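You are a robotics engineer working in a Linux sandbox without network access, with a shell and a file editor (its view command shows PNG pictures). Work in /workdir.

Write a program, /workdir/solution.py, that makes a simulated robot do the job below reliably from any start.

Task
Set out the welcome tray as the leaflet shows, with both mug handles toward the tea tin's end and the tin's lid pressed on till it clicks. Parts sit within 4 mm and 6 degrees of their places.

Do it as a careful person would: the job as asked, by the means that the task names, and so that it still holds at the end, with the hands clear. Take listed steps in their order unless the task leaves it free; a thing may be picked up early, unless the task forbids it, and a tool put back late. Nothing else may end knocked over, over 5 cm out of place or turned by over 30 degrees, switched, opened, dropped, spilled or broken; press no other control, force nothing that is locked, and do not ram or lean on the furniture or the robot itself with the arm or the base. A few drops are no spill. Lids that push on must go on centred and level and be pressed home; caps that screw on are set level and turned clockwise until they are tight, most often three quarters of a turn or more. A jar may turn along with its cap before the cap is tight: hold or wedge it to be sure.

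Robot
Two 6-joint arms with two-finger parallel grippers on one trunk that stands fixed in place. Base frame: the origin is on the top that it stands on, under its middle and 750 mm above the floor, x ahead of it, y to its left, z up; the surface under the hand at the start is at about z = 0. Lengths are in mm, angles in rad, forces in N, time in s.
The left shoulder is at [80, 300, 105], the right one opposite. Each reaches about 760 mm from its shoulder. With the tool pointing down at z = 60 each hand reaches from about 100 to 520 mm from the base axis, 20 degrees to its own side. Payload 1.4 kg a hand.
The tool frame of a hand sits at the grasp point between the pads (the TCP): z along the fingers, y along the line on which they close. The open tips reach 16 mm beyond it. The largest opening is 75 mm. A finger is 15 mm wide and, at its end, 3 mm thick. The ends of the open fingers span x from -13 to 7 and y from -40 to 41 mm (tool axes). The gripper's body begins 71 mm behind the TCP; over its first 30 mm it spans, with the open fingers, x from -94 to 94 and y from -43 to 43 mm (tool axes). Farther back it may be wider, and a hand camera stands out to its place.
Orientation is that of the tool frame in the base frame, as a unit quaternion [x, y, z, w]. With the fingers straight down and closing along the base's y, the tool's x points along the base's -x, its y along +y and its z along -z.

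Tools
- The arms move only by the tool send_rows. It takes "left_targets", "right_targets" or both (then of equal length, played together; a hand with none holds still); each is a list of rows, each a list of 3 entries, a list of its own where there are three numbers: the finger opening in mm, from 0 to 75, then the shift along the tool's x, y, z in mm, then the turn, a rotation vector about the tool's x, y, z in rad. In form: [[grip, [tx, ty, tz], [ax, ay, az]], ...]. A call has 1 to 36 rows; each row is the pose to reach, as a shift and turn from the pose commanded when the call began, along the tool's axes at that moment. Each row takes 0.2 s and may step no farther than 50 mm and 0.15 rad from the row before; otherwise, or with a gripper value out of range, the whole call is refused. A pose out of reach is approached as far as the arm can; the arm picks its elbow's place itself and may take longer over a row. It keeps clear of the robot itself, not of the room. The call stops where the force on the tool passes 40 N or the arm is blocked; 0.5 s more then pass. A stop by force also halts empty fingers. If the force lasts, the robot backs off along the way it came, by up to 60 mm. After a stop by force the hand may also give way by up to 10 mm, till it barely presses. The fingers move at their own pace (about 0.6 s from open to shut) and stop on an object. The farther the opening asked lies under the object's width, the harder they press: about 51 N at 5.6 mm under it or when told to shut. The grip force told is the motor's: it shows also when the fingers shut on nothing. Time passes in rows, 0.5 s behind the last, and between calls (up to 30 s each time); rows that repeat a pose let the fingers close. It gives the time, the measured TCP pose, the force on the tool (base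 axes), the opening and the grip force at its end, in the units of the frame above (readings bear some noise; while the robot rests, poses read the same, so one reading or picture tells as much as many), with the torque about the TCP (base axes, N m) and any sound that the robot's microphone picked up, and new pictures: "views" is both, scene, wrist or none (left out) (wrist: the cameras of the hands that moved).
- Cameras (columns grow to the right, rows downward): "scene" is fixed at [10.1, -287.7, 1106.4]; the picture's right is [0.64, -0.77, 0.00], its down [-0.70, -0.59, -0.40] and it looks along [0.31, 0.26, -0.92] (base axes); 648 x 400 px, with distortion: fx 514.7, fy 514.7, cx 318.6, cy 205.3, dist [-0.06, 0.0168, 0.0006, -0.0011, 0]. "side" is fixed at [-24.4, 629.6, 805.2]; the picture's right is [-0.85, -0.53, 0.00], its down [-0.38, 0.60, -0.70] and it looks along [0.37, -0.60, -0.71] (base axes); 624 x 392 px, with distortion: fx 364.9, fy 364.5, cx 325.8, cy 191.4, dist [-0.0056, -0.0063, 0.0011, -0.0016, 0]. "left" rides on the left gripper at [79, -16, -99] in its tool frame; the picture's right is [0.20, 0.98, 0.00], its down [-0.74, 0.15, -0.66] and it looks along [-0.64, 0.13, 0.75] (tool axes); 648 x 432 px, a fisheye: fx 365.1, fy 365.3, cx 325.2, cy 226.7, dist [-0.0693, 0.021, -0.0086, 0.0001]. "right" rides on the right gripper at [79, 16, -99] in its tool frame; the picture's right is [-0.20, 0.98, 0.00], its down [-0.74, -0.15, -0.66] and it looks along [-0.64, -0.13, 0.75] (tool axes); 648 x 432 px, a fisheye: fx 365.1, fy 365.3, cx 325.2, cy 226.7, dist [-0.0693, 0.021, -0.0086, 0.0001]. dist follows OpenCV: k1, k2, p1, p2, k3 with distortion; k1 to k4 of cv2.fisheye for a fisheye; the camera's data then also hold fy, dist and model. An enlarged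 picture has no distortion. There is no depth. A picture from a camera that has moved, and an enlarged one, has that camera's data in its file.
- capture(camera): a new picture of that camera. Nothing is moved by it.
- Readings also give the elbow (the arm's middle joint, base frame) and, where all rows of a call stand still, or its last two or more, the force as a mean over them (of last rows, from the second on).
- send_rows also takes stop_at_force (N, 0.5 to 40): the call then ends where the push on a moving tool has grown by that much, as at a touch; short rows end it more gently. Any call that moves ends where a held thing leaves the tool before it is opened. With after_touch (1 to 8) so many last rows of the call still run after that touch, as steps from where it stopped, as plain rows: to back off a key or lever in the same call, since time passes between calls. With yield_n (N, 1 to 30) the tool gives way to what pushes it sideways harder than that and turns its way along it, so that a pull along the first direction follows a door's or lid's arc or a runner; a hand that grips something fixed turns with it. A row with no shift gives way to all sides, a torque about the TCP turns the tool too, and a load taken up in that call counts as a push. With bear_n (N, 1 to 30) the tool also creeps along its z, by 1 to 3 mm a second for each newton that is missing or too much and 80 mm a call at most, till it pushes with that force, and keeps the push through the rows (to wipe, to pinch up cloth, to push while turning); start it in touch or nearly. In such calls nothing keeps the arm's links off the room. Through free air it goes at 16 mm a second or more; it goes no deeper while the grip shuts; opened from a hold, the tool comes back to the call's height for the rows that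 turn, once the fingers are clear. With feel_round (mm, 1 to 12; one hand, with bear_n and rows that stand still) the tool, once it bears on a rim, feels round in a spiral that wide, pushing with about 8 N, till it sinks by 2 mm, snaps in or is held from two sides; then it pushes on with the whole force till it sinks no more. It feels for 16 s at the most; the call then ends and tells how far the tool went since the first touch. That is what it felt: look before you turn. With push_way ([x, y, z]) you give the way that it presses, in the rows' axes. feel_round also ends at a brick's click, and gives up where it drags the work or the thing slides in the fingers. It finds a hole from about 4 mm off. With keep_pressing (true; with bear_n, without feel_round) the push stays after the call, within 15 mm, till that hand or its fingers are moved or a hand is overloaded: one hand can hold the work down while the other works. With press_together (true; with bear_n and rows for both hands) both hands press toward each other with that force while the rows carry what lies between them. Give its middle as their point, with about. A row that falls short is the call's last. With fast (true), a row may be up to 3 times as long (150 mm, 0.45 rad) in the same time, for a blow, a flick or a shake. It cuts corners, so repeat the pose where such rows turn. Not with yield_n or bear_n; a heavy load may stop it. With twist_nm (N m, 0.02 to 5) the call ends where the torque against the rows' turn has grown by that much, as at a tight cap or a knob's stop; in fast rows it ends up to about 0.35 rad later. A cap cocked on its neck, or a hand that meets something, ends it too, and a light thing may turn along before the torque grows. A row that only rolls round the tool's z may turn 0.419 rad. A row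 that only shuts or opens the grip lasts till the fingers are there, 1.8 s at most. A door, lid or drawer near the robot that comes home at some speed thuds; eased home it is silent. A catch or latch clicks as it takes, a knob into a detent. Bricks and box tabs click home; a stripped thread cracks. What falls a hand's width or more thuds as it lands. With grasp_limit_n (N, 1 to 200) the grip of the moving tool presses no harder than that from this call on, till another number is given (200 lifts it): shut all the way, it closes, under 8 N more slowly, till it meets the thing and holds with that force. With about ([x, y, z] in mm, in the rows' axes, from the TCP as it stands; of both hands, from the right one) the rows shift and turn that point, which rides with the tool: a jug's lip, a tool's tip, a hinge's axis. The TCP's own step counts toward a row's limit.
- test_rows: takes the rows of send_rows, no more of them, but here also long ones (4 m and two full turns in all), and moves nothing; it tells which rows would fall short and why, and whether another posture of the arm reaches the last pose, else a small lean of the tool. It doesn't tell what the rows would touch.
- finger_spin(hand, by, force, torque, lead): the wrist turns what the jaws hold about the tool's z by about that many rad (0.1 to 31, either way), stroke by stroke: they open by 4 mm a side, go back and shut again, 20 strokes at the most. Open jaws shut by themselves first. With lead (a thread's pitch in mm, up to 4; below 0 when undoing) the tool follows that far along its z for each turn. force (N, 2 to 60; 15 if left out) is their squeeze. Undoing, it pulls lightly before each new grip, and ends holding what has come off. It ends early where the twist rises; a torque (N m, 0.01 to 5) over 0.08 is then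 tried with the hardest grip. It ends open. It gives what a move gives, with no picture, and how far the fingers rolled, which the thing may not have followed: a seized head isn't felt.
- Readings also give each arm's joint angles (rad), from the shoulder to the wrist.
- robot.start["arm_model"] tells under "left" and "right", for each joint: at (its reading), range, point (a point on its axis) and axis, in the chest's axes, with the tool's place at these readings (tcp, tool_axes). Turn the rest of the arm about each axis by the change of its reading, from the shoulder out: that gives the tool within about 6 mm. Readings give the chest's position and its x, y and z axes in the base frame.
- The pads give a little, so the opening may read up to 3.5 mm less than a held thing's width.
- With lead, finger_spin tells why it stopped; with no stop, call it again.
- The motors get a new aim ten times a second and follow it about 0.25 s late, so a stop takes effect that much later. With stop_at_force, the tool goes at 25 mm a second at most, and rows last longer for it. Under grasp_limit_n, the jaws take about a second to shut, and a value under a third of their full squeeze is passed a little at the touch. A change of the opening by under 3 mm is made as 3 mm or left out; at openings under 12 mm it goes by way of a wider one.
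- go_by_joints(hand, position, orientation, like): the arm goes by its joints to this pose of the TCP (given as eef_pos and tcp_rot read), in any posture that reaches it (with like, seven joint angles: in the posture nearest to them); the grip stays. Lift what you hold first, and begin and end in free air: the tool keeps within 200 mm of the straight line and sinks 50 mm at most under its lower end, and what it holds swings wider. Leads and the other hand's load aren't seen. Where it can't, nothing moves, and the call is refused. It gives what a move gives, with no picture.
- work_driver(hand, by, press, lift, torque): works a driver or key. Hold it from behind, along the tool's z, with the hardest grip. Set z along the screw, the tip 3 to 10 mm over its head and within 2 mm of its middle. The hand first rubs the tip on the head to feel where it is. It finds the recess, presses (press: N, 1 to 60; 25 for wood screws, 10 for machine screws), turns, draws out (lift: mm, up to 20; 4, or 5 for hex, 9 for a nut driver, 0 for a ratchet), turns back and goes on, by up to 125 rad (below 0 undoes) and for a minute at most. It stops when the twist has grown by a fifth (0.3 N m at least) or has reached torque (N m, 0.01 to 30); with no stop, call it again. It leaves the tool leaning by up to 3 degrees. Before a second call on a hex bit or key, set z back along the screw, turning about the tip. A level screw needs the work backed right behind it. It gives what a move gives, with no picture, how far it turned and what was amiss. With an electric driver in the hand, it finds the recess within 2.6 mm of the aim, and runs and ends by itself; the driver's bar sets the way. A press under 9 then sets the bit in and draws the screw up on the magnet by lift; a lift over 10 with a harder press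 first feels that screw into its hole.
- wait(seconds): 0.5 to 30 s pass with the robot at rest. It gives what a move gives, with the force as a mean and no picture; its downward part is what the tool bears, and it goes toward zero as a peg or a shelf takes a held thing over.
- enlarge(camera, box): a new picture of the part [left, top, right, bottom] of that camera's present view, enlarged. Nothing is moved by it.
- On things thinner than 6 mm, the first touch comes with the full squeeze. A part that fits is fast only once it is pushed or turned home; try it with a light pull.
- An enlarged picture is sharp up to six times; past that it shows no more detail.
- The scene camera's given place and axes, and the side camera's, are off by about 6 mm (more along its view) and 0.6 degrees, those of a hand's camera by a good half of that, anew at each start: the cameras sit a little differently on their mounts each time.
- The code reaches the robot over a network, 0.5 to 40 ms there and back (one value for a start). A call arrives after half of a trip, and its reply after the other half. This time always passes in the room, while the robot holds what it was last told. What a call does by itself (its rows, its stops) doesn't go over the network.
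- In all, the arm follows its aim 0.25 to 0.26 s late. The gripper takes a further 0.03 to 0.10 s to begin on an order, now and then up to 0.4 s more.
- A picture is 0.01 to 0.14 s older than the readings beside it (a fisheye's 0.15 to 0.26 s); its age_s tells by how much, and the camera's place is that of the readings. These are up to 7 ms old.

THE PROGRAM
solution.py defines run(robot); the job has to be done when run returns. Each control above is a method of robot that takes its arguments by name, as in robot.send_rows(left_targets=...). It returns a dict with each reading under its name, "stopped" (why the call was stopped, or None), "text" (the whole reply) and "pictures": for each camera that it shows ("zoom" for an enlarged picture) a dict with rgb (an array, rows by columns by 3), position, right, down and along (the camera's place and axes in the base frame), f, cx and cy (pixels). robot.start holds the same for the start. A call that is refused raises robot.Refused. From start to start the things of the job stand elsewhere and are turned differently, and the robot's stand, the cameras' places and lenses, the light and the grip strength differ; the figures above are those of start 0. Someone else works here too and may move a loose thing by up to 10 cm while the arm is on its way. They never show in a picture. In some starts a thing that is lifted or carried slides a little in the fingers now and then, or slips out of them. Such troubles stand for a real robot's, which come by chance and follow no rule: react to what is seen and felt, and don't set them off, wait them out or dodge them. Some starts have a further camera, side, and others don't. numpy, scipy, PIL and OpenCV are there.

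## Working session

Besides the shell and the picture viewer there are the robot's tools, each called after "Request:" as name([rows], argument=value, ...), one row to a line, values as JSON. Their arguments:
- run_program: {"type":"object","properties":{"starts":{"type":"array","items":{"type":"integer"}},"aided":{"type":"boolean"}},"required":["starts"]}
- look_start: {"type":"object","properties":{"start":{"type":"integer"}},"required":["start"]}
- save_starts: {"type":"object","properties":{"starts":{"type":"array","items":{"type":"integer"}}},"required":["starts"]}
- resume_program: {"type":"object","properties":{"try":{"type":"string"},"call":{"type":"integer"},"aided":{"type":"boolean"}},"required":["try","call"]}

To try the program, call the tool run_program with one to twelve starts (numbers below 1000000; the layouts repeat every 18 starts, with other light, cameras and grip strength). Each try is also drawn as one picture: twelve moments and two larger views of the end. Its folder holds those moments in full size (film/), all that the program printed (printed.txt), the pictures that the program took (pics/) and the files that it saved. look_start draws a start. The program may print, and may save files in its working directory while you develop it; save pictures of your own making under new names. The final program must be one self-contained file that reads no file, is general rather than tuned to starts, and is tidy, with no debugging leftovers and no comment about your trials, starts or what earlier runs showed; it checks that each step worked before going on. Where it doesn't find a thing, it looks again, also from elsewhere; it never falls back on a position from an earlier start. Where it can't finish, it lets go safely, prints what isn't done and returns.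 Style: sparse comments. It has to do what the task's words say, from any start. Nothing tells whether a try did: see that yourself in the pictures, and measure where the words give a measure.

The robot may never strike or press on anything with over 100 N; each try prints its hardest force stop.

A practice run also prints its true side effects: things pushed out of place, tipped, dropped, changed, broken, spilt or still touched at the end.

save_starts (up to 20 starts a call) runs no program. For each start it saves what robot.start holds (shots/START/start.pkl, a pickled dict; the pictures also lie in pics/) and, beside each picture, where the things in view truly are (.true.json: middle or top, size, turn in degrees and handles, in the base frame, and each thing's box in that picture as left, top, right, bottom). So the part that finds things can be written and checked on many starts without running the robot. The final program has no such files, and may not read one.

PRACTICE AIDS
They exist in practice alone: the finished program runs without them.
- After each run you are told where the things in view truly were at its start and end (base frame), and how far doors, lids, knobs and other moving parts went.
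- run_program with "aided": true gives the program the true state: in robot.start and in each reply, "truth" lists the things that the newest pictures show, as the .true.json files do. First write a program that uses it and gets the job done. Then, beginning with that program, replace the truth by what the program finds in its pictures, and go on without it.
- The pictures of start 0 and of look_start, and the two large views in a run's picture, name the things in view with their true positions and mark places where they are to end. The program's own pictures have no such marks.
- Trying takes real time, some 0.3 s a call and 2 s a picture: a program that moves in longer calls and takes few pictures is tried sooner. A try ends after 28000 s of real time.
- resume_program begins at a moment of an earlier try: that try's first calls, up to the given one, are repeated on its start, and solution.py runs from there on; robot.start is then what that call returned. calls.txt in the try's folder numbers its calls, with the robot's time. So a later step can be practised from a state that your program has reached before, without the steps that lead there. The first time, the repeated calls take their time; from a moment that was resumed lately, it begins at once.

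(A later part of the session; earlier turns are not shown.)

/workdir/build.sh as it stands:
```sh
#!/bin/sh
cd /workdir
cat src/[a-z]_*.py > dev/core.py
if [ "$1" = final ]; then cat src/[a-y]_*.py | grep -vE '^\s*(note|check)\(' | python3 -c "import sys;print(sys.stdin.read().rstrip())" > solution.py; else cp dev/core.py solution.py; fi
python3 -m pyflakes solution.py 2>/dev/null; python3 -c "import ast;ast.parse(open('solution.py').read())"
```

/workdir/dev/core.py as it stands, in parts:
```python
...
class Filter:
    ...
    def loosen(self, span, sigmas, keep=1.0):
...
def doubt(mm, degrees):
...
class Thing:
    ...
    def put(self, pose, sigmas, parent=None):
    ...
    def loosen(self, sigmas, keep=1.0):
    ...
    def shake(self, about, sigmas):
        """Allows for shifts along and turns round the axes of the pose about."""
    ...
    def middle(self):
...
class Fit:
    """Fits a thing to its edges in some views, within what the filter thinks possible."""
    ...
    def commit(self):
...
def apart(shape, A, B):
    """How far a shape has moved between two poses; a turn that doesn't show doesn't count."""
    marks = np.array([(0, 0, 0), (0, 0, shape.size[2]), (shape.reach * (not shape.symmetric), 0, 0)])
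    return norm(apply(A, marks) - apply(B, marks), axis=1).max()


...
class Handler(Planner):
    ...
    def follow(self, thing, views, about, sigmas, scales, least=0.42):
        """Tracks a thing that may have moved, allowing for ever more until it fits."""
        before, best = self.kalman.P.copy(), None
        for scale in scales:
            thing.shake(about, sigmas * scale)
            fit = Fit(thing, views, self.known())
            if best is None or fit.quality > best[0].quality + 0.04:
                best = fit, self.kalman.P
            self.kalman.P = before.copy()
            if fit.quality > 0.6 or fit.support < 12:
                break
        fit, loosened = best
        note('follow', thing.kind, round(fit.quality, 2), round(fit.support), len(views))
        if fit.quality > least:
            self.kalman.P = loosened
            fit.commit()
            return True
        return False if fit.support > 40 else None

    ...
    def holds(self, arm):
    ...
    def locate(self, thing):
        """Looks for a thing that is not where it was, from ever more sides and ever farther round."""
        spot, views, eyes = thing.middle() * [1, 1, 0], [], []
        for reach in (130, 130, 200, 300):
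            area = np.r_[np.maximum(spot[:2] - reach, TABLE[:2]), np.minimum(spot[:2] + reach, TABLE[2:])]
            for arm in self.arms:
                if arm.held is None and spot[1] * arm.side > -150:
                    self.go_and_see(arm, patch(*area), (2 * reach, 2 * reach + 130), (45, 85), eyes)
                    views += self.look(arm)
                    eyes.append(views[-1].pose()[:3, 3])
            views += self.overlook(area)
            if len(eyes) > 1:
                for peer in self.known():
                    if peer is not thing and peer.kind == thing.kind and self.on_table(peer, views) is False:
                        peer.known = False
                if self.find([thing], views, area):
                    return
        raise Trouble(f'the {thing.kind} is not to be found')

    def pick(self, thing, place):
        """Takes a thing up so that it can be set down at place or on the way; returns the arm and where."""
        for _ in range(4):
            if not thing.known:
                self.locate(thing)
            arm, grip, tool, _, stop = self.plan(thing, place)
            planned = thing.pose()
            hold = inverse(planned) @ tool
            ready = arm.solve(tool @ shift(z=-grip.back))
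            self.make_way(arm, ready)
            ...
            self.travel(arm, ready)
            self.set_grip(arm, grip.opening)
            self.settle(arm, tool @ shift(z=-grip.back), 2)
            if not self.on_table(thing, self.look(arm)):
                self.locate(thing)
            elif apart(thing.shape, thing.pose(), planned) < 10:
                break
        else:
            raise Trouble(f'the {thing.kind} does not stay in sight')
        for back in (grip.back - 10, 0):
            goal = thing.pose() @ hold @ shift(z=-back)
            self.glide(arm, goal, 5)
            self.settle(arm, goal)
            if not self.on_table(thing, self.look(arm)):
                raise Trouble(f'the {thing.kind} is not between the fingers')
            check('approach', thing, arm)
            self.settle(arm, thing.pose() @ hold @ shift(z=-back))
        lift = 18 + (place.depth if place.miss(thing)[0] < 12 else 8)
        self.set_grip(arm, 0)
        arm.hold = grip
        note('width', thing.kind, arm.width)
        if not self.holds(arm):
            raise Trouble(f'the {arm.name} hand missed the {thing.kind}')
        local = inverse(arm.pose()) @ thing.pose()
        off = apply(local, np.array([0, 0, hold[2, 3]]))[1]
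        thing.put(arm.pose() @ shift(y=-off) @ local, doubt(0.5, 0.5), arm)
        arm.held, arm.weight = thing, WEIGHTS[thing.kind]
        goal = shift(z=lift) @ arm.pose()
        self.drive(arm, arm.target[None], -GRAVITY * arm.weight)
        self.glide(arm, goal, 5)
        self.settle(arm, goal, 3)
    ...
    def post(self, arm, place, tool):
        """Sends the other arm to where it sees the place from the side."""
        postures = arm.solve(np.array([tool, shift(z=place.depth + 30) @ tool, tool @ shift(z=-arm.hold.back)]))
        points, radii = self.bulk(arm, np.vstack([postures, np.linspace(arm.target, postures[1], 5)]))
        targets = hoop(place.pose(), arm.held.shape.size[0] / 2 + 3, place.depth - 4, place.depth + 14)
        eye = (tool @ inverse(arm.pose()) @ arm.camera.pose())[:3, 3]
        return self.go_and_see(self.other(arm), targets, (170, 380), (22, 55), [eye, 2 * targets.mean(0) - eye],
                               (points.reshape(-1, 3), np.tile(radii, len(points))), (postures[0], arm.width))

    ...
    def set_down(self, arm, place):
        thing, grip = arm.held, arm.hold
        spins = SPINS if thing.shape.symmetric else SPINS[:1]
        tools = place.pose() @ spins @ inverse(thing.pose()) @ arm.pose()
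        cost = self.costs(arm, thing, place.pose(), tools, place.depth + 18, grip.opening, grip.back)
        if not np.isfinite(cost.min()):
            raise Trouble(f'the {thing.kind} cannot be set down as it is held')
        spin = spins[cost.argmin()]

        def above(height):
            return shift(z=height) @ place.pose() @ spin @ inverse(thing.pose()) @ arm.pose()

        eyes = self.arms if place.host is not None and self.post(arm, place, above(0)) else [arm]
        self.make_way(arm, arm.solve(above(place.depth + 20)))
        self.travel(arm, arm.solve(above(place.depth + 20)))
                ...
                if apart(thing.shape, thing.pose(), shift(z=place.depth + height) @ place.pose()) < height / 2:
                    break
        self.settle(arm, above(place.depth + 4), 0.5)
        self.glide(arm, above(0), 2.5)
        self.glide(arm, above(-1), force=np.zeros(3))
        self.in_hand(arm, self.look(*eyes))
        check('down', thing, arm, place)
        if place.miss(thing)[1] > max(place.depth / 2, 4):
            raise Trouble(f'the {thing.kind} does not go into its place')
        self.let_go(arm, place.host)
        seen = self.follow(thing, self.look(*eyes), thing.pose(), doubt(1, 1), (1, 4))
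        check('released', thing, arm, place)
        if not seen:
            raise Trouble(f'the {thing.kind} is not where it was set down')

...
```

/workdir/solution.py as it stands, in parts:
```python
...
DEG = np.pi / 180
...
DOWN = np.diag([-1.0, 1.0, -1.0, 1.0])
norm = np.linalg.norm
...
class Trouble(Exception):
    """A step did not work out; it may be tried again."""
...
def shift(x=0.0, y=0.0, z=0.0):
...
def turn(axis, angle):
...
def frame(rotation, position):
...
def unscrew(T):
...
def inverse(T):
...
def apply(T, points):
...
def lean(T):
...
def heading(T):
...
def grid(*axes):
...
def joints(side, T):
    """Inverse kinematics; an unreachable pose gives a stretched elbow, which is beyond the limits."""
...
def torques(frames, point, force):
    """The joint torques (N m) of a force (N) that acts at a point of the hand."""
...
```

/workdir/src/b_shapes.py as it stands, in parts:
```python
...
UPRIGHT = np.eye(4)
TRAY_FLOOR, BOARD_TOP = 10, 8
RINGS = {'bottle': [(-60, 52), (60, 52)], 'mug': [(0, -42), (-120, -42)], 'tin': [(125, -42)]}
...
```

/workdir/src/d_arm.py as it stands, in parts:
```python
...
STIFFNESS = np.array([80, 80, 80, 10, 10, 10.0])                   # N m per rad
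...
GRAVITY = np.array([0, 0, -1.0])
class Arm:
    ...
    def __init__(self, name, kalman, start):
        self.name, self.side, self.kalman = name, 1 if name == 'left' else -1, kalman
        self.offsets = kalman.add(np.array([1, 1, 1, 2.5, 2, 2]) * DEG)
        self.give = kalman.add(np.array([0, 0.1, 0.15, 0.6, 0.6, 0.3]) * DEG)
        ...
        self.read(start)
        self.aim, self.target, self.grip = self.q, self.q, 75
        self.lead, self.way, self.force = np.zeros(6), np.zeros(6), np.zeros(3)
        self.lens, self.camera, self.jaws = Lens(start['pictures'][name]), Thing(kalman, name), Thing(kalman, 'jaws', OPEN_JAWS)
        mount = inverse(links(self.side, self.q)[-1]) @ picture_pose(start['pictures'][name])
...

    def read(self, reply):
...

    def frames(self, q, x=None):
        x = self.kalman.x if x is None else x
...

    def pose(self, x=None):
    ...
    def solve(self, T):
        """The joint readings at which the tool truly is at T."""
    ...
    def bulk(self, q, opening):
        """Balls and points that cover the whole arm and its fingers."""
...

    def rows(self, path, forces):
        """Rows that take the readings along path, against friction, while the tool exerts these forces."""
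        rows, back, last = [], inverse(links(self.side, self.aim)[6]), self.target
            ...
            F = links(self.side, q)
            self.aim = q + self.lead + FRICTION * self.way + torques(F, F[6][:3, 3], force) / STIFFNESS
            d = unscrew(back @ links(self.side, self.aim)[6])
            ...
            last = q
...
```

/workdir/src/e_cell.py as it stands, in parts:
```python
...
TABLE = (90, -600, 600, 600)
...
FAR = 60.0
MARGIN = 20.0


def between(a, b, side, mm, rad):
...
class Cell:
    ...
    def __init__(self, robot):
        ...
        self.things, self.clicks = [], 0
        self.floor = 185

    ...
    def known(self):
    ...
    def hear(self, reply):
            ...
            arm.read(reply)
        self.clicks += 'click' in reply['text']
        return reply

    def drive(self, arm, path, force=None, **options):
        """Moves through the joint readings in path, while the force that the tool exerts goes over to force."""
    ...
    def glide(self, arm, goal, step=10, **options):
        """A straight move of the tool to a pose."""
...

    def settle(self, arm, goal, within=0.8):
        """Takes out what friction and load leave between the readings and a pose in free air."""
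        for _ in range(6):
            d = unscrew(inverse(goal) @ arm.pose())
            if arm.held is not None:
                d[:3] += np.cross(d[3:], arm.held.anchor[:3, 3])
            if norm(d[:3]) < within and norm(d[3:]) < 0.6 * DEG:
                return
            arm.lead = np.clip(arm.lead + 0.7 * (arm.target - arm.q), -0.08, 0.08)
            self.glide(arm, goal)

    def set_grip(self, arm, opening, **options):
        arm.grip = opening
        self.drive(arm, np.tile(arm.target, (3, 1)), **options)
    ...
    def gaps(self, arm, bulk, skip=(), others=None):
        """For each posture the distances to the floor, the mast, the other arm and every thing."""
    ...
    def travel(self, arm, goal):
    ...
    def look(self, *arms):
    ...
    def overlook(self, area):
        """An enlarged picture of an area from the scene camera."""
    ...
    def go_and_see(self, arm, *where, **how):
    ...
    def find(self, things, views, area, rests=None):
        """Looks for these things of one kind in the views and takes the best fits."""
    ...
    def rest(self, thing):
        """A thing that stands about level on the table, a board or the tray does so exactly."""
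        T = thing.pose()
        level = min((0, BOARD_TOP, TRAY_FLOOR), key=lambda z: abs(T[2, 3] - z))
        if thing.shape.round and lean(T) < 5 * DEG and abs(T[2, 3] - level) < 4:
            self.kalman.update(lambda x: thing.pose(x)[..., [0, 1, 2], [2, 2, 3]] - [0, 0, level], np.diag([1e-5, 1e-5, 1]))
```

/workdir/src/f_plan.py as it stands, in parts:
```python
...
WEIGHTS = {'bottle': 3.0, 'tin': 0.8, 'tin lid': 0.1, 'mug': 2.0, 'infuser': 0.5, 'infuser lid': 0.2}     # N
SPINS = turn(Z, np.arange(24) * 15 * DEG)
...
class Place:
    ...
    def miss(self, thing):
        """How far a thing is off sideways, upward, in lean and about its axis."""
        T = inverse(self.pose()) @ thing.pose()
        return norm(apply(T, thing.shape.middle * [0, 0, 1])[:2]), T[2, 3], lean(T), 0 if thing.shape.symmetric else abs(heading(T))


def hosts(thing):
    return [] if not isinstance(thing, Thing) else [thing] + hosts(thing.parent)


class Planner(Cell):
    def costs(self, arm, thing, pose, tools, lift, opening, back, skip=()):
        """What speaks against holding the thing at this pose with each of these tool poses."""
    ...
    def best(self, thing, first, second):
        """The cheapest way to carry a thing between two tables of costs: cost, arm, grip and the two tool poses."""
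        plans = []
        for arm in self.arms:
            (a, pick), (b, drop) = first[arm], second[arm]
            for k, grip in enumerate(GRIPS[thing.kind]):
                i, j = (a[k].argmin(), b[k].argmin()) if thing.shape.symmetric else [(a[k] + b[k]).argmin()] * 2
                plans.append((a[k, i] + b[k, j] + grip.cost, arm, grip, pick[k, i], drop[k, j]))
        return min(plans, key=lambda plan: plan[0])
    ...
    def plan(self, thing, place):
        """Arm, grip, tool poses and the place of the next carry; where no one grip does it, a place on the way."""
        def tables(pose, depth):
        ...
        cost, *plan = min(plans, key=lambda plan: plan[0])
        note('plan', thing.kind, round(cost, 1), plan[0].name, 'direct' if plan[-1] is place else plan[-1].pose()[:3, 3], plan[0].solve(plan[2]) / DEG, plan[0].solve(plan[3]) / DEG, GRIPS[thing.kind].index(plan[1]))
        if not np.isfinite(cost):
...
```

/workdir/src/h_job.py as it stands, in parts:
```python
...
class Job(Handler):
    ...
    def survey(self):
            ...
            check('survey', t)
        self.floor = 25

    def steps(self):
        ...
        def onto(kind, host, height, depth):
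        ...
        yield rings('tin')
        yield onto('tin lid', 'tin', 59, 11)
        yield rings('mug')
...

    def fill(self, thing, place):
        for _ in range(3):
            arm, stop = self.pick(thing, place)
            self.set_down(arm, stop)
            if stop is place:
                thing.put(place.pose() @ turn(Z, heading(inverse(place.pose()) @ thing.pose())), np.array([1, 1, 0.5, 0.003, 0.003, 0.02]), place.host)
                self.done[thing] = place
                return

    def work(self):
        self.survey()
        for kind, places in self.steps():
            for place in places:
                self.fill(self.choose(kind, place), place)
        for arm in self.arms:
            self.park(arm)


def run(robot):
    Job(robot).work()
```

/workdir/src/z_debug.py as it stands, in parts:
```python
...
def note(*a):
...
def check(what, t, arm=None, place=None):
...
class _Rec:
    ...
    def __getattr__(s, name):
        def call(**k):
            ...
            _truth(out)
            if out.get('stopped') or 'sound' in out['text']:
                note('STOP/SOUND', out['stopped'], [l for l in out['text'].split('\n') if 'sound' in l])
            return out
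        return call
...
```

```bash
cd /workdir && python3 - <<'E'
p='src/e_cell.py';s=open(p).read()
s=s.replace("self.clicks += 'click' in reply['text']","self.clicks += any(word in str(reply.get('heard')) for word in ('snap', 'click'))")
a=s.index("    def settle(");b=s.index("    def set_grip(")
s=s[:a]+'''    def settle(self, arm, goal, within=0.8):
        """Takes out what friction and load leave between the readings and a pose in free air."""
        for k in range(6):
            d = unscrew(inverse(goal) @ arm.pose())
            d[:3] += np.cross(d[3:], arm.spot if arm.held is None else arm.held.anchor[:3, 3])
            off = norm(goal[:3, :3] @ d[:3] * [1, 1, 0.6])
            if max(off, norm(d[3:]) / DEG) < within * (1 + k / 6):
                break
            arm.correct(arm.solve(goal))
            self.glide(arm, goal)
        note('settle', k, round(off, 1), round(norm(d[3:]) / DEG, 1))

'''+s[b:]
s=s.replace('''        T = thing.pose()
        level = min((0, BOARD_TOP, TRAY_FLOOR), key=lambda z: abs(T[2, 3] - z))
        if thing.shape.round and lean(T) < 5 * DEG and abs(T[2, 3] - level) < 4:
''','''        T, level = thing.pose(), 0
        for base in self.known():
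            if base.kind in TOPS and (np.abs((inverse(base.pose()) @ T)[:2, 3]) < base.shape.size[:2] / 2).all():
                level = TOPS[base.kind]
        if thing.shape.round and thing.parent is None and lean(T) < 4 * DEG and abs(T[2, 3] - level) < 6:
''')
open(p,'w').write(s)
p='src/b_shapes.py';s=open(p).read()
s=s.replace("TRAY_FLOOR, BOARD_TOP = 10, 8","TOPS = {'tray': 10, 'board': 8}")
open(p,'w').write(s)
p='src/f_plan.py';s=open(p).read()
s=s.replace("BOARD_TOP","TOPS['board']")
open(p,'w').write(s)
p='src/d_arm.py';s=open(p).read()
s=s.replace('''        self.lead, self.way, self.force = np.zeros(6), np.zeros(6), np.zeros(3)
''','''        self.lead, self.way, self.force, self.spot = np.zeros(6), np.zeros(6), np.zeros(3), np.array([0, 0, 10.0])
        self.exit = None
''')
s=s.replace('''    def rows(self, path, forces):
        """Rows that take the readings along path, against friction, while the tool exerts these forces."""''','''    def correct(self, goal):
        """A joint that has gone too far gets friction's share the other way; one that is short gets more lead."""
        wanted, short = goal - self.q, self.target - self.q
        back = (wanted * self.way < 0) & (np.abs(wanted) > 0.001)
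        self.lead = np.clip(self.lead + np.where(back, 0.5, 0.9) * short, -0.08, 0.08)
        self.way = np.where(back, 0.6 * np.sign(wanted), self.way)

    def rows(self, path, forces):
        """Rows that take the readings along path, against friction, while the tool's spot exerts these forces."""''')
s=s.replace("torques(F, F[6][:3, 3], force) / STIFFNESS","torques(F, apply(F[6], self.spot), force) / STIFFNESS")
open(p,'w').write(s)
E
cat > src/g_hand.py <<'E'
# ---------------------------------------------------------------- finding, picking and placing

NUDGE = np.array([1, 1, 0.1, 0.002, 0.002, 0.02])
SLIDE = np.array([1, 0.2, 1, 0.004, 0.02, 0.01])


def patch(x0, y0, x1, y1, z=20):
    return grid(np.linspace(x0, x1, 5), np.linspace(y0, y1, 5), [z])


def hoop(pose, radius, *heights):
    return np.vstack([apply(pose @ SPINS[::3], np.array([radius, 0.0, z])) for z in heights])


def apart(shape, A, B):
    """How far a shape has moved between two poses; a turn that doesn't show doesn't count."""
    marks = np.array([(0, 0, 0), (0, 0, shape.size[2]), (shape.reach * (not shape.symmetric), 0, 0)])
    return norm(apply(A, marks) - apply(B, marks), axis=1).max()


class Handler(Planner):
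    def park(self, arm):
        self.travel(arm, joints(arm.side, shift(250, 330 * arm.side, 260) @ turn(Y, -0.6) @ DOWN))

    def reach(self, arm, goal):
        """Travels to a pose, after parking the other arm if that is in the way."""
        q = arm.solve(goal)
        if self.gaps(arm, self.bulk(arm, np.linspace(arm.target, q, 8)[1:]))[:, 2].min() < MARGIN - 5:
            self.park(self.other(arm))
        self.travel(arm, q)

    def follow(self, thing, views, about, sigmas, scales, least=0.36):
        """Tracks a thing that may have moved, allowing for ever more until it fits."""
        before, best = self.kalman.P.copy(), None
        for scale in scales:
            thing.shake(about, sigmas * scale)
            fit = Fit(thing, views, self.known())
            if best is None or fit.quality > best[0].quality + 0.04:
                best = fit, self.kalman.P
            self.kalman.P = before.copy()
            if fit.quality > 0.6 or fit.support < 12:
                break
        fit, loosened = best
        note('follow', thing.kind, round(fit.quality, 2), round(fit.support), len(views))
        if fit.quality > least:
            self.kalman.P = loosened
            fit.commit()
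            return True
        return False if fit.support > 40 else None

    def standing(self, thing, views):
        if thing.parent is not None:
            return self.follow(thing, views, thing.pose(), NUDGE, (0.2, 1.5))
        return self.follow(thing, views, shift(*thing.pose()[:3, 3]), NUDGE * [1, 1, 1, 1, 1, 50 / thing.shape.reach], (0.3, 5))

    def in_hand(self, arm, views):
        if not arm.holds():
            raise Trouble(f'the {arm.held.kind} is not in the {arm.name} hand')
        return self.follow(arm.held, views, arm.pose(), SLIDE, (0.7, 4, 12))

    def locate(self, thing):
        """Looks for a thing that is not where it was, from ever more sides and ever farther round."""
        spot, views, eyes = thing.middle() * [1, 1, 0], [], []
        thing.known, self.floor = False, HIGH_FLOOR
        for reach in (130, 130, 200, 300):
            area = np.r_[np.maximum(spot[:2] - reach, TABLE[:2]), np.minimum(spot[:2] + reach, TABLE[2:])]
            for arm in self.arms:
                if arm.held is None and spot[1] * arm.side > -150:
                    self.go_and_see(arm, patch(*area), (2 * reach, 2 * reach + 130), (45, 85), eyes)
                    views += self.look(arm)
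                    eyes.append(views[-1].pose()[:3, 3])
            views += self.overlook(area)
            if len(eyes) > 1 and self.find([thing], views, area):
                self.floor = LOW_FLOOR
                check('located', thing)
                return
        raise Trouble(f'the {thing.kind} is not to be found')

    def approach(self, thing, place):
        """Brings an open hand before the thing; returns the arm, the tool's pose on the thing and the next stop."""
        for _ in range(4):
            if not thing.known:
                self.locate(thing)
            arm, grip, tool, stop = self.plan(thing, place)
            planned, ready = thing.pose(), tool @ shift(z=-grip.back)
            arm.hold, arm.grip = grip, min(arm.grip, grip.opening)
            self.reach(arm, ready)
            self.set_grip(arm, grip.opening)
            views = self.look(arm)
            thing.loosen(doubt(1.5, 1))
            thing.known = bool(self.standing(thing, views))
            self.rest(thing)
            near = [t for t in self.known() if t.shape.round and t.parent is None and t is not thing
                    and norm(t.middle() - tool[:3, 3]) < 150]
            gone = [t for t in near if self.standing(t, views) is False]
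            for other in gone:
                self.locate(other)
            if thing.known and not gone and apart(thing.shape, thing.pose(), planned) < 12:
                return arm, inverse(planned) @ tool, stop
        raise Trouble(f'the {thing.kind} does not stay in sight')

    def pick(self, thing, place):
        """Takes a thing up so that it can be set down at place or on the way; returns the arm and where."""
        arm, hold, stop = self.approach(thing, place)
        grip, arm.exit = arm.hold, arm.pose()
        within = min((grip.opening - grip.width) / 5, 1.5)
        for back in (grip.back - 10, 0):
            goal = thing.pose() @ hold @ shift(z=-back)
            self.glide(arm, goal, 5)
            self.settle(arm, goal, within)
            if not self.standing(thing, self.look(arm)):
                raise Trouble(f'the {thing.kind} is not between the fingers')
            check('approach', thing, arm)
            self.settle(arm, thing.pose() @ hold @ shift(z=-back), within)
        lift = 18 + (place.depth if place.miss(thing)[0] < 12 else 8)
        self.set_grip(arm, 0)
        note('width', thing.kind, arm.width)
        if not arm.holds():
            raise Trouble(f'the {arm.name} hand missed the {thing.kind}')
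        local = inverse(arm.pose()) @ thing.pose()
        off = apply(local, np.array([0, 0, hold[2, 3]]))[1]
        thing.put(arm.pose() @ shift(y=-off) @ local, doubt(0.5, 0.5), arm)
        arm.held, arm.weight, arm.exit = thing, WEIGHTS[thing.kind], shift(z=lift) @ arm.pose()
        self.drive(arm, arm.target[None], -GRAVITY * arm.weight)
        self.withdraw(arm)
        return arm, stop

    def withdraw(self, arm):
        if arm.exit is not None:
            goal, arm.exit = arm.exit, None
            self.glide(arm, goal, 5, force=-GRAVITY * arm.weight)

    def post(self, arm, place, tool):
        """Sends the other arm to where it sees the place from the side."""
        postures = arm.solve(np.array([tool, shift(z=place.depth + 30) @ tool, tool @ shift(z=-arm.hold.back)]))
        points, radii = self.bulk(arm, np.vstack([postures, np.linspace(arm.target, postures[1], 5)]))
        targets = hoop(place.pose(), arm.held.shape.size[0] / 2 + 3, place.depth - 4, place.depth + 14)
        eye = (tool @ inverse(arm.pose()) @ arm.camera.pose())[:3, 3]
        return self.go_and_see(self.other(arm), targets, (170, 380), (22, 55), [eye, 2 * targets.mean(0) - eye],
                               (points.reshape(-1, 3), np.tile(radii, len(points))), (postures[0], arm.width))

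    def watch(self, arm, place, eyes):
        """Looks at the held thing and its place; true if both were seen."""
        views = self.look(*eyes)
        seen = self.in_hand(arm, views)
        found = [self.standing(host, views) for host in hosts(place.host)[::-1]]
        if found and found[0] is False:
            self.withdraw(arm)
            self.locate(hosts(place.host)[-1])
        return seen and (not found or found[-1])

    def set_down(self, arm, place):
        thing, grip = arm.held, arm.hold
        spins = SPINS if thing.shape.symmetric else SPINS[:1]
        tools = place.pose() @ spins @ inverse(thing.pose()) @ arm.pose()
        cost = self.costs(arm, thing, place.pose(), tools, place.depth + 18, grip.opening, grip.back)
        if not np.isfinite(cost.min()):
            raise Trouble(f'the {thing.kind} cannot be set down as it is held')
        spin = spins[cost.argmin()]

        def above(height):
            return shift(z=height) @ place.pose() @ spin @ inverse(thing.pose()) @ arm.pose()

        eyes = self.arms if place.host is not None and self.post(arm, place, above(0)) else [arm]
        self.watch(arm, place, eyes)
        check('lifted', thing, arm)
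        self.reach(arm, above(place.depth + 20))
        for height, within in ((20, 2.5), (5, 1)):
            for _ in range(4):
                self.settle(arm, above(place.depth + height), within)
                seen = self.watch(arm, place, eyes)
                check('hover', thing, arm, place)
                if seen and apart(thing.shape, thing.pose(), shift(z=place.depth + height) @ place.pose()) < height / 2:
                    break
            else:
                raise Trouble(f'the {thing.kind} is not seen over its place')
            arm.exit = above(place.depth + 20)
            self.glide(arm, above(place.depth + 5), 5)
        self.settle(arm, above(place.depth + 5), 0.7)
        self.glide(arm, above(1), 2.5)
        self.glide(arm, above(0), force=3 * GRAVITY)
        self.in_hand(arm, self.look(*eyes))
        check('down', thing, arm, place)
        if place.miss(thing)[1] > 4.5:
            raise Trouble(f'the {thing.kind} does not go into its place')
        self.let_go(arm, place.host)
        self.withdraw(arm)
        thing.known = bool(self.follow(thing, self.look(*eyes), thing.pose(), doubt(1, 1), (1, 4), 0.3))
        check('released', thing, arm, place)

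    def let_go(self, arm, host):
        thing = arm.held
        arm.way *= 0
        self.drive(arm, arm.q[None], np.zeros(3))
        thing.put(thing.pose(), doubt(0.5, 0.5), host)
        arm.held, arm.weight, arm.exit = None, 0.0, arm.pose() @ shift(z=-arm.hold.back)
        self.set_grip(arm, arm.hold.opening)

    def press(self, arm, lid):
        """Presses the middle of a lid with the shut fingers, ever harder until it clicks."""
        arm.exit, before = arm.pose(), self.clicks
        tips = grid((-3, 7.6), [0], [16])
        arm.spot = tips[apply(arm.exit, tips)[:, 2].argmin()]
        top = apply(lid.parent.pose(), np.array([0, 0, lid.shape.size[2] + (inverse(lid.parent.pose()) @ lid.pose())[2, 3]]))
        goal = shift(*top - apply(arm.exit, arm.spot)) @ arm.exit
        self.set_grip(arm, 0)
        self.glide(arm, shift(z=5) @ goal, 5)
        self.settle(arm, shift(z=5) @ goal, 1)
        self.glide(arm, goal, 2.5)
        for force in range(6, 47, 5):
            self.drive(arm, np.tile(arm.target, (3, 1)), force * GRAVITY)
            note('press', force, arm.pose()[:3, 3] - goal[:3, 3])
            if self.clicks > before:
                break
        self.drive(arm, np.tile(arm.target, (4, 1)), np.zeros(3))
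        self.withdraw(arm)
        if self.clicks == before:
            raise Trouble(f'the {lid.kind} does not click')

    def recover(self):
        """Notes what has been lost and takes the hands out of whatever they were in."""
        for arm in self.arms:
            if arm.held is not None and not arm.holds():
                arm.held.put(arm.held.pose(), doubt(0, 0))
                arm.held.known, arm.held, arm.weight = False, None, 0.0
                self.drive(arm, arm.target[None], np.zeros(3))
            elif arm.held is None and arm.exit is not None and arm.width > 5:
                self.set_grip(arm, arm.hold.opening)
            self.withdraw(arm)


E
python3 - <<'E'
p='/workdir/src/d_arm.py';s=open(p).read()
s=s.replace('''    def frames(self, q, x=None):''','''    def holds(self):
        return abs(self.width - self.hold.width + 1) < 6

    def frames(self, q, x=None):''')
open(p,'w').write(s)
p='/workdir/src/e_cell.py';s=open(p).read()
s=s.replace("MARGIN = 20.0\n","MARGIN = 20.0\nLOW_FLOOR, HIGH_FLOOR = 25, 185          # how low an arm may travel with all things known, and without\n").replace("self.floor = 185","self.floor = HIGH_FLOOR")
open(p,'w').write(s)
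p='/workdir/src/f_plan.py';s=open(p).read()
s=s.replace("grip, pick[k, i], drop[k, j]))","grip, pick[k, i]))").replace("(a, pick), (b, drop) = first[arm], second[arm]","(a, pick), (b, _) = first[arm], second[arm]")
s=s.replace("cost, arm, grip and the two tool poses","cost, arm, grip and the first tool pose").replace("Arm, grip, tool poses and","Arm, grip, tool pose and").replace(" plan[0].solve(plan[3]) / DEG,","")
s=s.replace('''        return norm(apply(T, thing.shape.middle * [0, 0, 1])[:2]), T[2, 3], lean(T), 0 if thing.shape.symmetric else abs(heading(T))
''','''        return norm(apply(T, thing.shape.middle * [0, 0, 1])[:2]), T[2, 3], lean(T), 0 if thing.shape.symmetric else abs(heading(T))

    def has(self, thing):
        side, up, tilt, twist = self.miss(thing)
        return thing.known and side < 5 and abs(up) < 4.5 and tilt < 5 * DEG and twist < 3 * DEG
''')
open(p,'w').write(s)
p='/workdir/src/h_job.py';s=open(p).read()
s=s.replace("TRAY_FLOOR","TOPS['tray']").replace("self.floor = 25","self.floor = LOW_FLOOR").replace("onto('tin lid', 'tin', 59, 11)","onto('tin lid', 'tin', 60.5, 9.5)")
a=s.index("    def fill(");b=s.index("    def work(")
s=s[:a]+'''    def fill(self, thing, place):
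        arm = stop = None
        for _ in range(6):
            try:
                if arm is None or arm.held is None:
                    arm, stop = self.pick(thing, place)
                clicks = self.clicks
                self.set_down(arm, stop)
                if place.has(thing):
                    if thing.kind == 'tin lid' and self.clicks == clicks:
                        self.press(arm, thing)
                    spin = turn(Z, heading(inverse(place.pose()) @ thing.pose()))
                    thing.put(shift(*thing.pose()[:2, 3], place.pose()[2, 3]) @ frame((place.pose() @ spin)[:3, :3], [0, 0, 0]),
                              np.array([0.7, 0.7, 0.5, 0.003, 0.003, 0.02]), place.host)
                    self.done[thing] = place
                    return
            except Trouble as trouble:
                print(trouble)
                note('TROUBLE', trouble)
                self.recover()
        raise Trouble(f'the {thing.kind} is not in its place')

'''+s[b:]
open(p,'w').write(s)
p='/workdir/src/z_debug.py';s=open(p).read()
s=s.replace("""if out.get('stopped') or 'sound' in out['text']:
                note('STOP/SOUND', out['stopped'], [l for l in out['text'].split('\\n') if 'sound' in l])""","""if out.get('stopped') or out.get('heard'):
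                note('STOP/SOUND', out['stopped'], out.get('heard'))""")
open(p,'w').write(s)
E
./build.sh; grep -n "heard" solution.py; python3 dev/t11.py 6
```

```text
889:        self.clicks += any(word in str(reply.get('heard')) for word in ('snap', 'click'))
1736:            if out.get('stopped') or out.get('heard'):
1737:                note('STOP/SOUND', out['stopped'], out.get('heard'))
== 6 []
```

Request:
run_program(starts=[6,7,9], aided=true)

```text
start 6: the program did not end by itself; ended at 442 s after 308 calls; force stops 0; side effects: none; picture: runs/012_start6/film.png
truly, at the start (base frame, mm): welcome tray middle [324.0, 11.0, 11.0], turned -97.0 degrees; infuser mug middle [263.0, 281.0, 51.0], turned -165.0 degrees; tea infuser middle [377.0, 285.0, 43.0], turned 90.0 degrees; infuser lid middle [314.0, -410.0, 24.0], turned -131.0 degrees; mineral water bottle middle [449.0, -234.0, 90.0], turned 10.0 degrees; infuser mug middle [264.0, 392.0, 51.0], turned 150.0 degrees; tea infuser middle [377.0, 385.0, 43.0], turned 90.0 degrees; infuser lid middle [458.0, 335.0, 24.0], turned 90.0 degrees; mineral water bottle middle [418.0, -395.0, 90.0], turned -120.0 degrees; tea tin middle [365.0, -258.0, 43.0], turned 54.0 degrees; tin lid middle [275.0, -227.0, 16.0], turned 171.0 degrees; mug board middle [355.0, 335.0, 4.0], turned -90.0 degrees; bottle board middle [355.0, -325.0, 4.0], turned -90.0 degrees; duster middle [637.0, 385.0, 19.0], its own corners [[595.0, 387.0, 2.0], [580.0, 319.0, 18.0], [577.0, 316.0, 20.0], [668.0, 484.0, 2.0]], 25% lying open; hand brush middle [490.0, -730.0, 69.0], turned 160.0 degrees; tray leaflet middle [625.0, -31.0, 133.0], turned -92.0 degrees
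truly, at the end (base frame, mm): welcome tray middle [324.0, 11.0, 11.0], turned -97.0 degrees; infuser mug middle [279.0, 3.0, 53.0], turned -96.0 degrees; tea infuser middle [377.0, 285.0, 43.0], turned 90.0 degrees; infuser lid middle [314.0, -410.0, 24.0], turned -131.0 degrees; mineral water bottle middle [381.0, 64.0, 92.0], turned 48.0 degrees; infuser mug middle [294.0, 122.0, 53.0], turned -97.0 degrees; tea infuser middle [377.0, 385.0, 43.0], turned 90.0 degrees; infuser lid middle [458.0, 335.0, 24.0], turned 90.0 degrees; mineral water bottle middle [369.0, -55.0, 92.0], turned -68.0 degrees; tea tin middle [265.0, -108.0, 45.0], turned 93.0 degrees; tin lid middle [265.0, -108.0, 78.0], turned -166.0 degrees; mug board middle [355.0, 335.0, 4.0], turned -90.0 degrees; tray leaflet middle [625.0, -31.0, 133.0], turned -92.0 degrees; bottle board middle [355.0, -325.0, 4.0], turned -90.0 degrees; duster middle [637.0, 385.0, 19.0], its own corners [[595.0, 387.0, 2.0], [580.0, 319.0, 18.0], [577.0, 316.0, 20.0], [668.0, 484.0, 2.0]], 25% lying open

start 7: the program ran to its end; ended at 744 s after 474 calls; force stops 0; side effects: none; picture: runs/012_start7/film.png
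truly, at the start (base frame, mm): welcome tray middle [284.0, -17.0, 11.0], turned -96.0 degrees; infuser mug middle [215.0, 279.0, 51.0], turned -162.0 degrees; tea infuser middle [329.0, 288.0, 43.0], turned 93.0 degrees; infuser lid middle [310.0, -423.0, 24.0], turned -152.0 degrees; mineral water bottle middle [396.0, -296.0, 90.0], turned -84.0 degrees; infuser mug middle [211.0, 391.0, 51.0], turned 153.0 degrees; tea infuser middle [324.0, 388.0, 43.0], turned 93.0 degrees; infuser lid middle [407.0, 342.0, 24.0], turned 93.0 degrees; mineral water bottle middle [415.0, -419.0, 90.0], turned -52.0 degrees; tea tin middle [268.0, -261.0, 43.0], turned -143.0 degrees; tin lid middle [277.0, -339.0, 16.0], turned -90.0 degrees; mug board middle [304.0, 337.0, 4.0], turned -87.0 degrees; bottle board middle [303.0, -354.0, 4.0], turned -84.0 degrees; duster middle [569.0, -359.0, 19.0], its own corners [[646.0, -340.0, 2.0], [553.0, -383.0, 2.0], [494.0, -468.0, 2.0], [628.0, -307.0, 5.0]], 29% lying open; duster middle [587.0, 385.0, 19.0], its own corners [[545.0, 387.0, 2.0], [530.0, 319.0, 18.0], [527.0, 316.0, 20.0], [618.0, 484.0, 2.0]], 25% lying open; tray leaflet middle [527.0, -9.0, 133.0], turned -93.0 degrees
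truly, at the end (base frame, mm): welcome tray middle [284.0, -17.0, 11.0], turned -96.0 degrees; infuser mug middle [240.0, -27.0, 53.0], turned -96.0 degrees; tea infuser middle [242.0, -12.0, 75.0], turned 43.0 degrees; infuser lid middle [252.0, 110.0, 119.0], turned -54.0 degrees; mineral water bottle middle [341.0, 36.0, 92.0], turned -30.0 degrees; infuser mug middle [253.0, 93.0, 53.0], turned -96.0 degrees; tea infuser middle [253.0, 110.0, 75.0], turned 27.0 degrees; infuser lid middle [241.0, -10.0, 119.0], turned 27.0 degrees; mineral water bottle middle [328.0, -83.0, 92.0], turned 17.0 degrees; tea tin middle [229.0, -138.0, 45.0], turned -104.0 degrees; tin lid middle [229.0, -138.0, 78.0], turned -35.0 degrees; bottle board middle [303.0, -354.0, 4.0], turned -84.0 degrees; mug board middle [304.0, 337.0, 4.0], turned -87.0 degrees; duster middle [569.0, -359.0, 19.0], its own corners [[646.0, -340.0, 2.0], [553.0, -383.0, 2.0], [494.0, -468.0, 2.0], [628.0, -307.0, 5.0]], 29% lying open; duster middle [587.0, 385.0, 19.0], its own corners [[545.0, 387.0, 2.0], [530.0, 319.0, 18.0], [527.0, 316.0, 20.0], [618.0, 484.0, 2.0]], 25% lying open; tray leaflet middle [527.0, -9.0, 133.0], turned -93.0 degrees
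no free way for the right arm
no free way for the right arm
cpu 358 calls 474

start 9: the program ran to its end; ended at 167 s after 83 calls; force stops 0; side effects: tea bottle0 is still touched; picture: runs/012_start9/film.png
truly, at the start (base frame, mm): welcome tray middle [337.0, 63.0, 11.0], turned -86.0 degrees; infuser mug middle [265.0, 325.0, 51.0], turned -165.0 degrees; tea infuser middle [380.0, 329.0, 43.0], turned 90.0 degrees; infuser lid middle [355.0, -325.0, 24.0], turned 90.0 degrees; mineral water bottle middle [465.0, -195.0, 90.0], turned 52.0 degrees; infuser mug middle [266.0, 436.0, 51.0], turned 150.0 degrees; tea infuser middle [379.0, 429.0, 43.0], turned 90.0 degrees; infuser lid middle [460.0, 379.0, 24.0], turned 90.0 degrees; mineral water bottle middle [473.0, -312.0, 90.0], turned 118.0 degrees; tea tin middle [327.0, -179.0, 43.0], turned 8.0 degrees; tin lid middle [265.0, -255.0, 16.0], turned 90.0 degrees; bottle board middle [355.0, -275.0, 4.0], turned -90.0 degrees; mug board middle [357.0, 379.0, 4.0], turned -90.0 degrees; duster middle [619.0, -309.0, 19.0], its own corners [[696.0, -290.0, 2.0], [603.0, -333.0, 2.0], [544.0, -418.0, 2.0], [678.0, -257.0, 5.0]], 29% lying open; hand brush middle [490.0, -680.0, 69.0], turned 160.0 degrees; duster middle [637.0, 435.0, 19.0], its own corners [[595.0, 437.0, 2.0], [580.0, 369.0, 18.0], [577.0, 366.0, 20.0], [668.0, 534.0, 2.0]], 25% lying open
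truly, at the end (base frame, mm): welcome tray middle [337.0, 63.0, 11.0], turned -86.0 degrees; infuser mug middle [265.0, 325.0, 51.0], turned -165.0 degrees; tea infuser middle [380.0, 329.0, 43.0], turned 90.0 degrees; infuser lid middle [355.0, -325.0, 24.0], turned 90.0 degrees; mineral water bottle middle [387.0, 125.0, 96.0], turned 86.0 degrees; infuser mug middle [266.0, 436.0, 51.0], turned 150.0 degrees; tea infuser middle [379.0, 429.0, 43.0], turned 90.0 degrees; infuser lid middle [460.0, 379.0, 24.0], turned 90.0 degrees; mineral water bottle middle [473.0, -312.0, 90.0], turned 118.0 degrees; tea tin middle [327.0, -179.0, 43.0], turned 8.0 degrees; tin lid middle [265.0, -255.0, 16.0], turned 90.0 degrees; mug board middle [357.0, 379.0, 4.0], turned -90.0 degrees; tray leaflet middle [629.0, 67.0, 133.0], turned -90.0 degrees; duster middle [637.0, 435.0, 19.0], its own corners [[595.0, 437.0, 2.0], [580.0, 369.0, 18.0], [577.0, 366.0, 20.0], [668.0, 534.0, 2.0]], 25% lying open; bottle board middle [355.0, -275.0, 4.0], turned -90.0 degrees
~~~~~~^^^^^^^^^^^^^^^^^^^^^^^^^^^^^^^^^^
  File "solution.py", line 917, in glide
    self.drive(arm, path, **options)
    ~~~~~~~~~~^^^^^^^^^^^^^^^^^^^^^^
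  File "solution.py", line 901, in drive
    reply = self.hear(self.robot.send_rows(**{arm.name + '_targets': rows}, **options))
                      ~~~~~~~~~~~~~~~~~~~~^^^^^^^^^^^^^^^^^^^^^^^^^^^^^^^^^^^^^^^^^^^^
  File "solution.py", line 1733, in call
    out = getattr(s._r, name)(**k)
           ~~~~~~~~~~~~^^
Refused: row 1 steps farther than a row can; nothing moved

cpu 100 calls 82
```

```bash
cd /workdir; ls -la runs/012_start6 runs/012_start7 runs/012_start9; cat runs/012_start6/printed.txt; tail -5 runs/012_start6/calls.txt; cat runs/012_start9/notes.txt | tail -32
```

```text
runs/012_start6:
total 1824
drwxr-xr-x  4 agent agent    4096 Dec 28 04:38 .
drwxr-xr-x 15 agent agent    4096 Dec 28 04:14 ..
-rw-r--r--  1 agent agent    6112 Jan  1  1970 calls.txt
drwxr-xr-x  2 agent agent    4096 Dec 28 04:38 film
-rw-r--r--  1 agent agent 1745444 Jan  1  1970 film.png
drwxr-xr-x  2 agent agent   12288 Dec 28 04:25 pics
-rw-r--r--  1 agent agent       0 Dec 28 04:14 printed.txt
-rw-r--r--  1 agent agent   84947 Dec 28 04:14 solution.py

runs/012_start7:
total 152264
drwxr-xr-x  4 agent agent      4096 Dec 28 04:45 .
drwxr-xr-x 15 agent agent      4096 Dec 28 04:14 ..
-rw-r--r--  1 agent agent      9481 Jan  1  1970 calls.txt
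drwxr-xr-x  2 agent agent      4096 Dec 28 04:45 film
-rw-r--r--  1 agent agent   1568756 Jan  1  1970 film.png
-rw-r--r--  1 agent agent 154199283 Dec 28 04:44 log.pkl
-rw-r--r--  1 agent agent     18279 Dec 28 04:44 notes.txt
drwxr-xr-x  2 agent agent     12288 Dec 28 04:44 pics
-rw-r--r--  1 agent agent        78 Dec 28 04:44 printed.txt
-rw-r--r--  1 agent agent     84947 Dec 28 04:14 solution.py

runs/012_start9:
total 30984
drwxr-xr-x  4 agent agent     4096 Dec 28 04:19 .
drwxr-xr-x 15 agent agent     4096 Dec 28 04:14 ..
-rw-r--r--  1 agent agent     1505 Jan  1  1970 calls.txt
drwxr-xr-x  2 agent agent     4096 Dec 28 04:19 film
-rw-r--r--  1 agent agent  1650230 Jan  1  1970 film.png
-rw-r--r--  1 agent agent 29958452 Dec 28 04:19 log.pkl
-rw-r--r--  1 agent agent     2075 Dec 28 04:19 notes.txt
drwxr-xr-x  2 agent agent     4096 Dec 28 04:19 pics
-rw-r--r--  1 agent agent      718 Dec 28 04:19 printed.txt
-rw-r--r--  1 agent agent    84947 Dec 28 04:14 solution.py
304 437.5 s send_rows
305 440.3 s send_rows
306 441.3 s wait
307 441.3 s capture
308 441.5 s capture
51 survey tin true [327.0, -179.0, 43.0] 0 err [ 0.5  0.1 -2.1] 0.5
51 survey tin lid true [265.0, -255.0, 16.0] 0 err [-4.  -7.7 -8. ] 2.1
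51 survey infuser lid true [460.0, 379.0, 24.0] 0 err [ 3.4  3.6 -1.8] 0.1
51 survey infuser lid MISSING
51 survey mug true [265.0, 325.0, 51.0] 0 err [ 2.3  5.5 -1.6] -0.0
51 survey mug true [266.0, 436.0, 51.0] 0 err [ 1.5 10.7  1.6] 0.8
51 survey infuser true [380.0, 329.0, 43.0] 0 err [ 3.   5.5 -2.7] 0.2
51 survey infuser true [379.0, 429.0, 43.0] 0 err [ 3.6  6.6 -2. ] 0.0
51 plan bottle 0.1 right direct [ 12.5  -0.4 104.3  28.   -5.4   0.1] 4
55 follow bottle 0.58 120 1
55 follow bottle 0.57 136 1
56 settle 0 1.1 0.4
58 follow bottle 0.57 122 1
58 approach bottle true [465.0, -195.0, 90.0] 0 err [ 0.2 -1.3 -2.7] 0.1 | lead [0. 0. 0. 0. 0. 0.]
58 settle 0 0.9 0.4
59 settle 0 0.8 0.1
61 follow bottle 0.59 126 1
61 approach bottle true [465.0, -195.0, 90.0] 0 err [-0.1 -0.9 -2.7] 0.1 | lead [0. 0. 0. 0. 0. 0.]
61 settle 0 0.6 0.1
62 width bottle 26.7
68 follow bottle 0.67 165 2
68 follow tray 0.72 988 2
68 lifted bottle true [468.0, -193.0, 118.0] 1 err [ 0.9 -0.9 -1.5] -0.5 | lead [0. 0. 0. 0. 0. 0.]
70 settle 1 2.3 0.4
73 follow bottle 0.59 234 2
73 follow tray 0.7 946 2
73 hover bottle true [386.0, 127.0, 123.0] 0 err [0.5 3.3 0.3] 0.2 | miss [-0.4  1.4 31.4] 0.1 0.0 | host [1.3 3.  1.8] -0.6 | lead [ 0.2  0.1  4.8  1.  -0.4 -3.3]
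77 settle 3 1.1 0.2
80 follow bottle 0.58 231 2
80 follow tray 0.71 911 2
80 hover bottle true [387.0, 125.0, 107.0] 0 err [-0.4  3.6  0.4] 0.2 | miss [-0.2 -0.3 15.6] 0.1 0.0 | host [1.4 3.  1.8] -0.6 | lead [ 0.3 -2.9  0.1  6.7  3.1 -0.1]
81 settle 0 0.6 0.2
```

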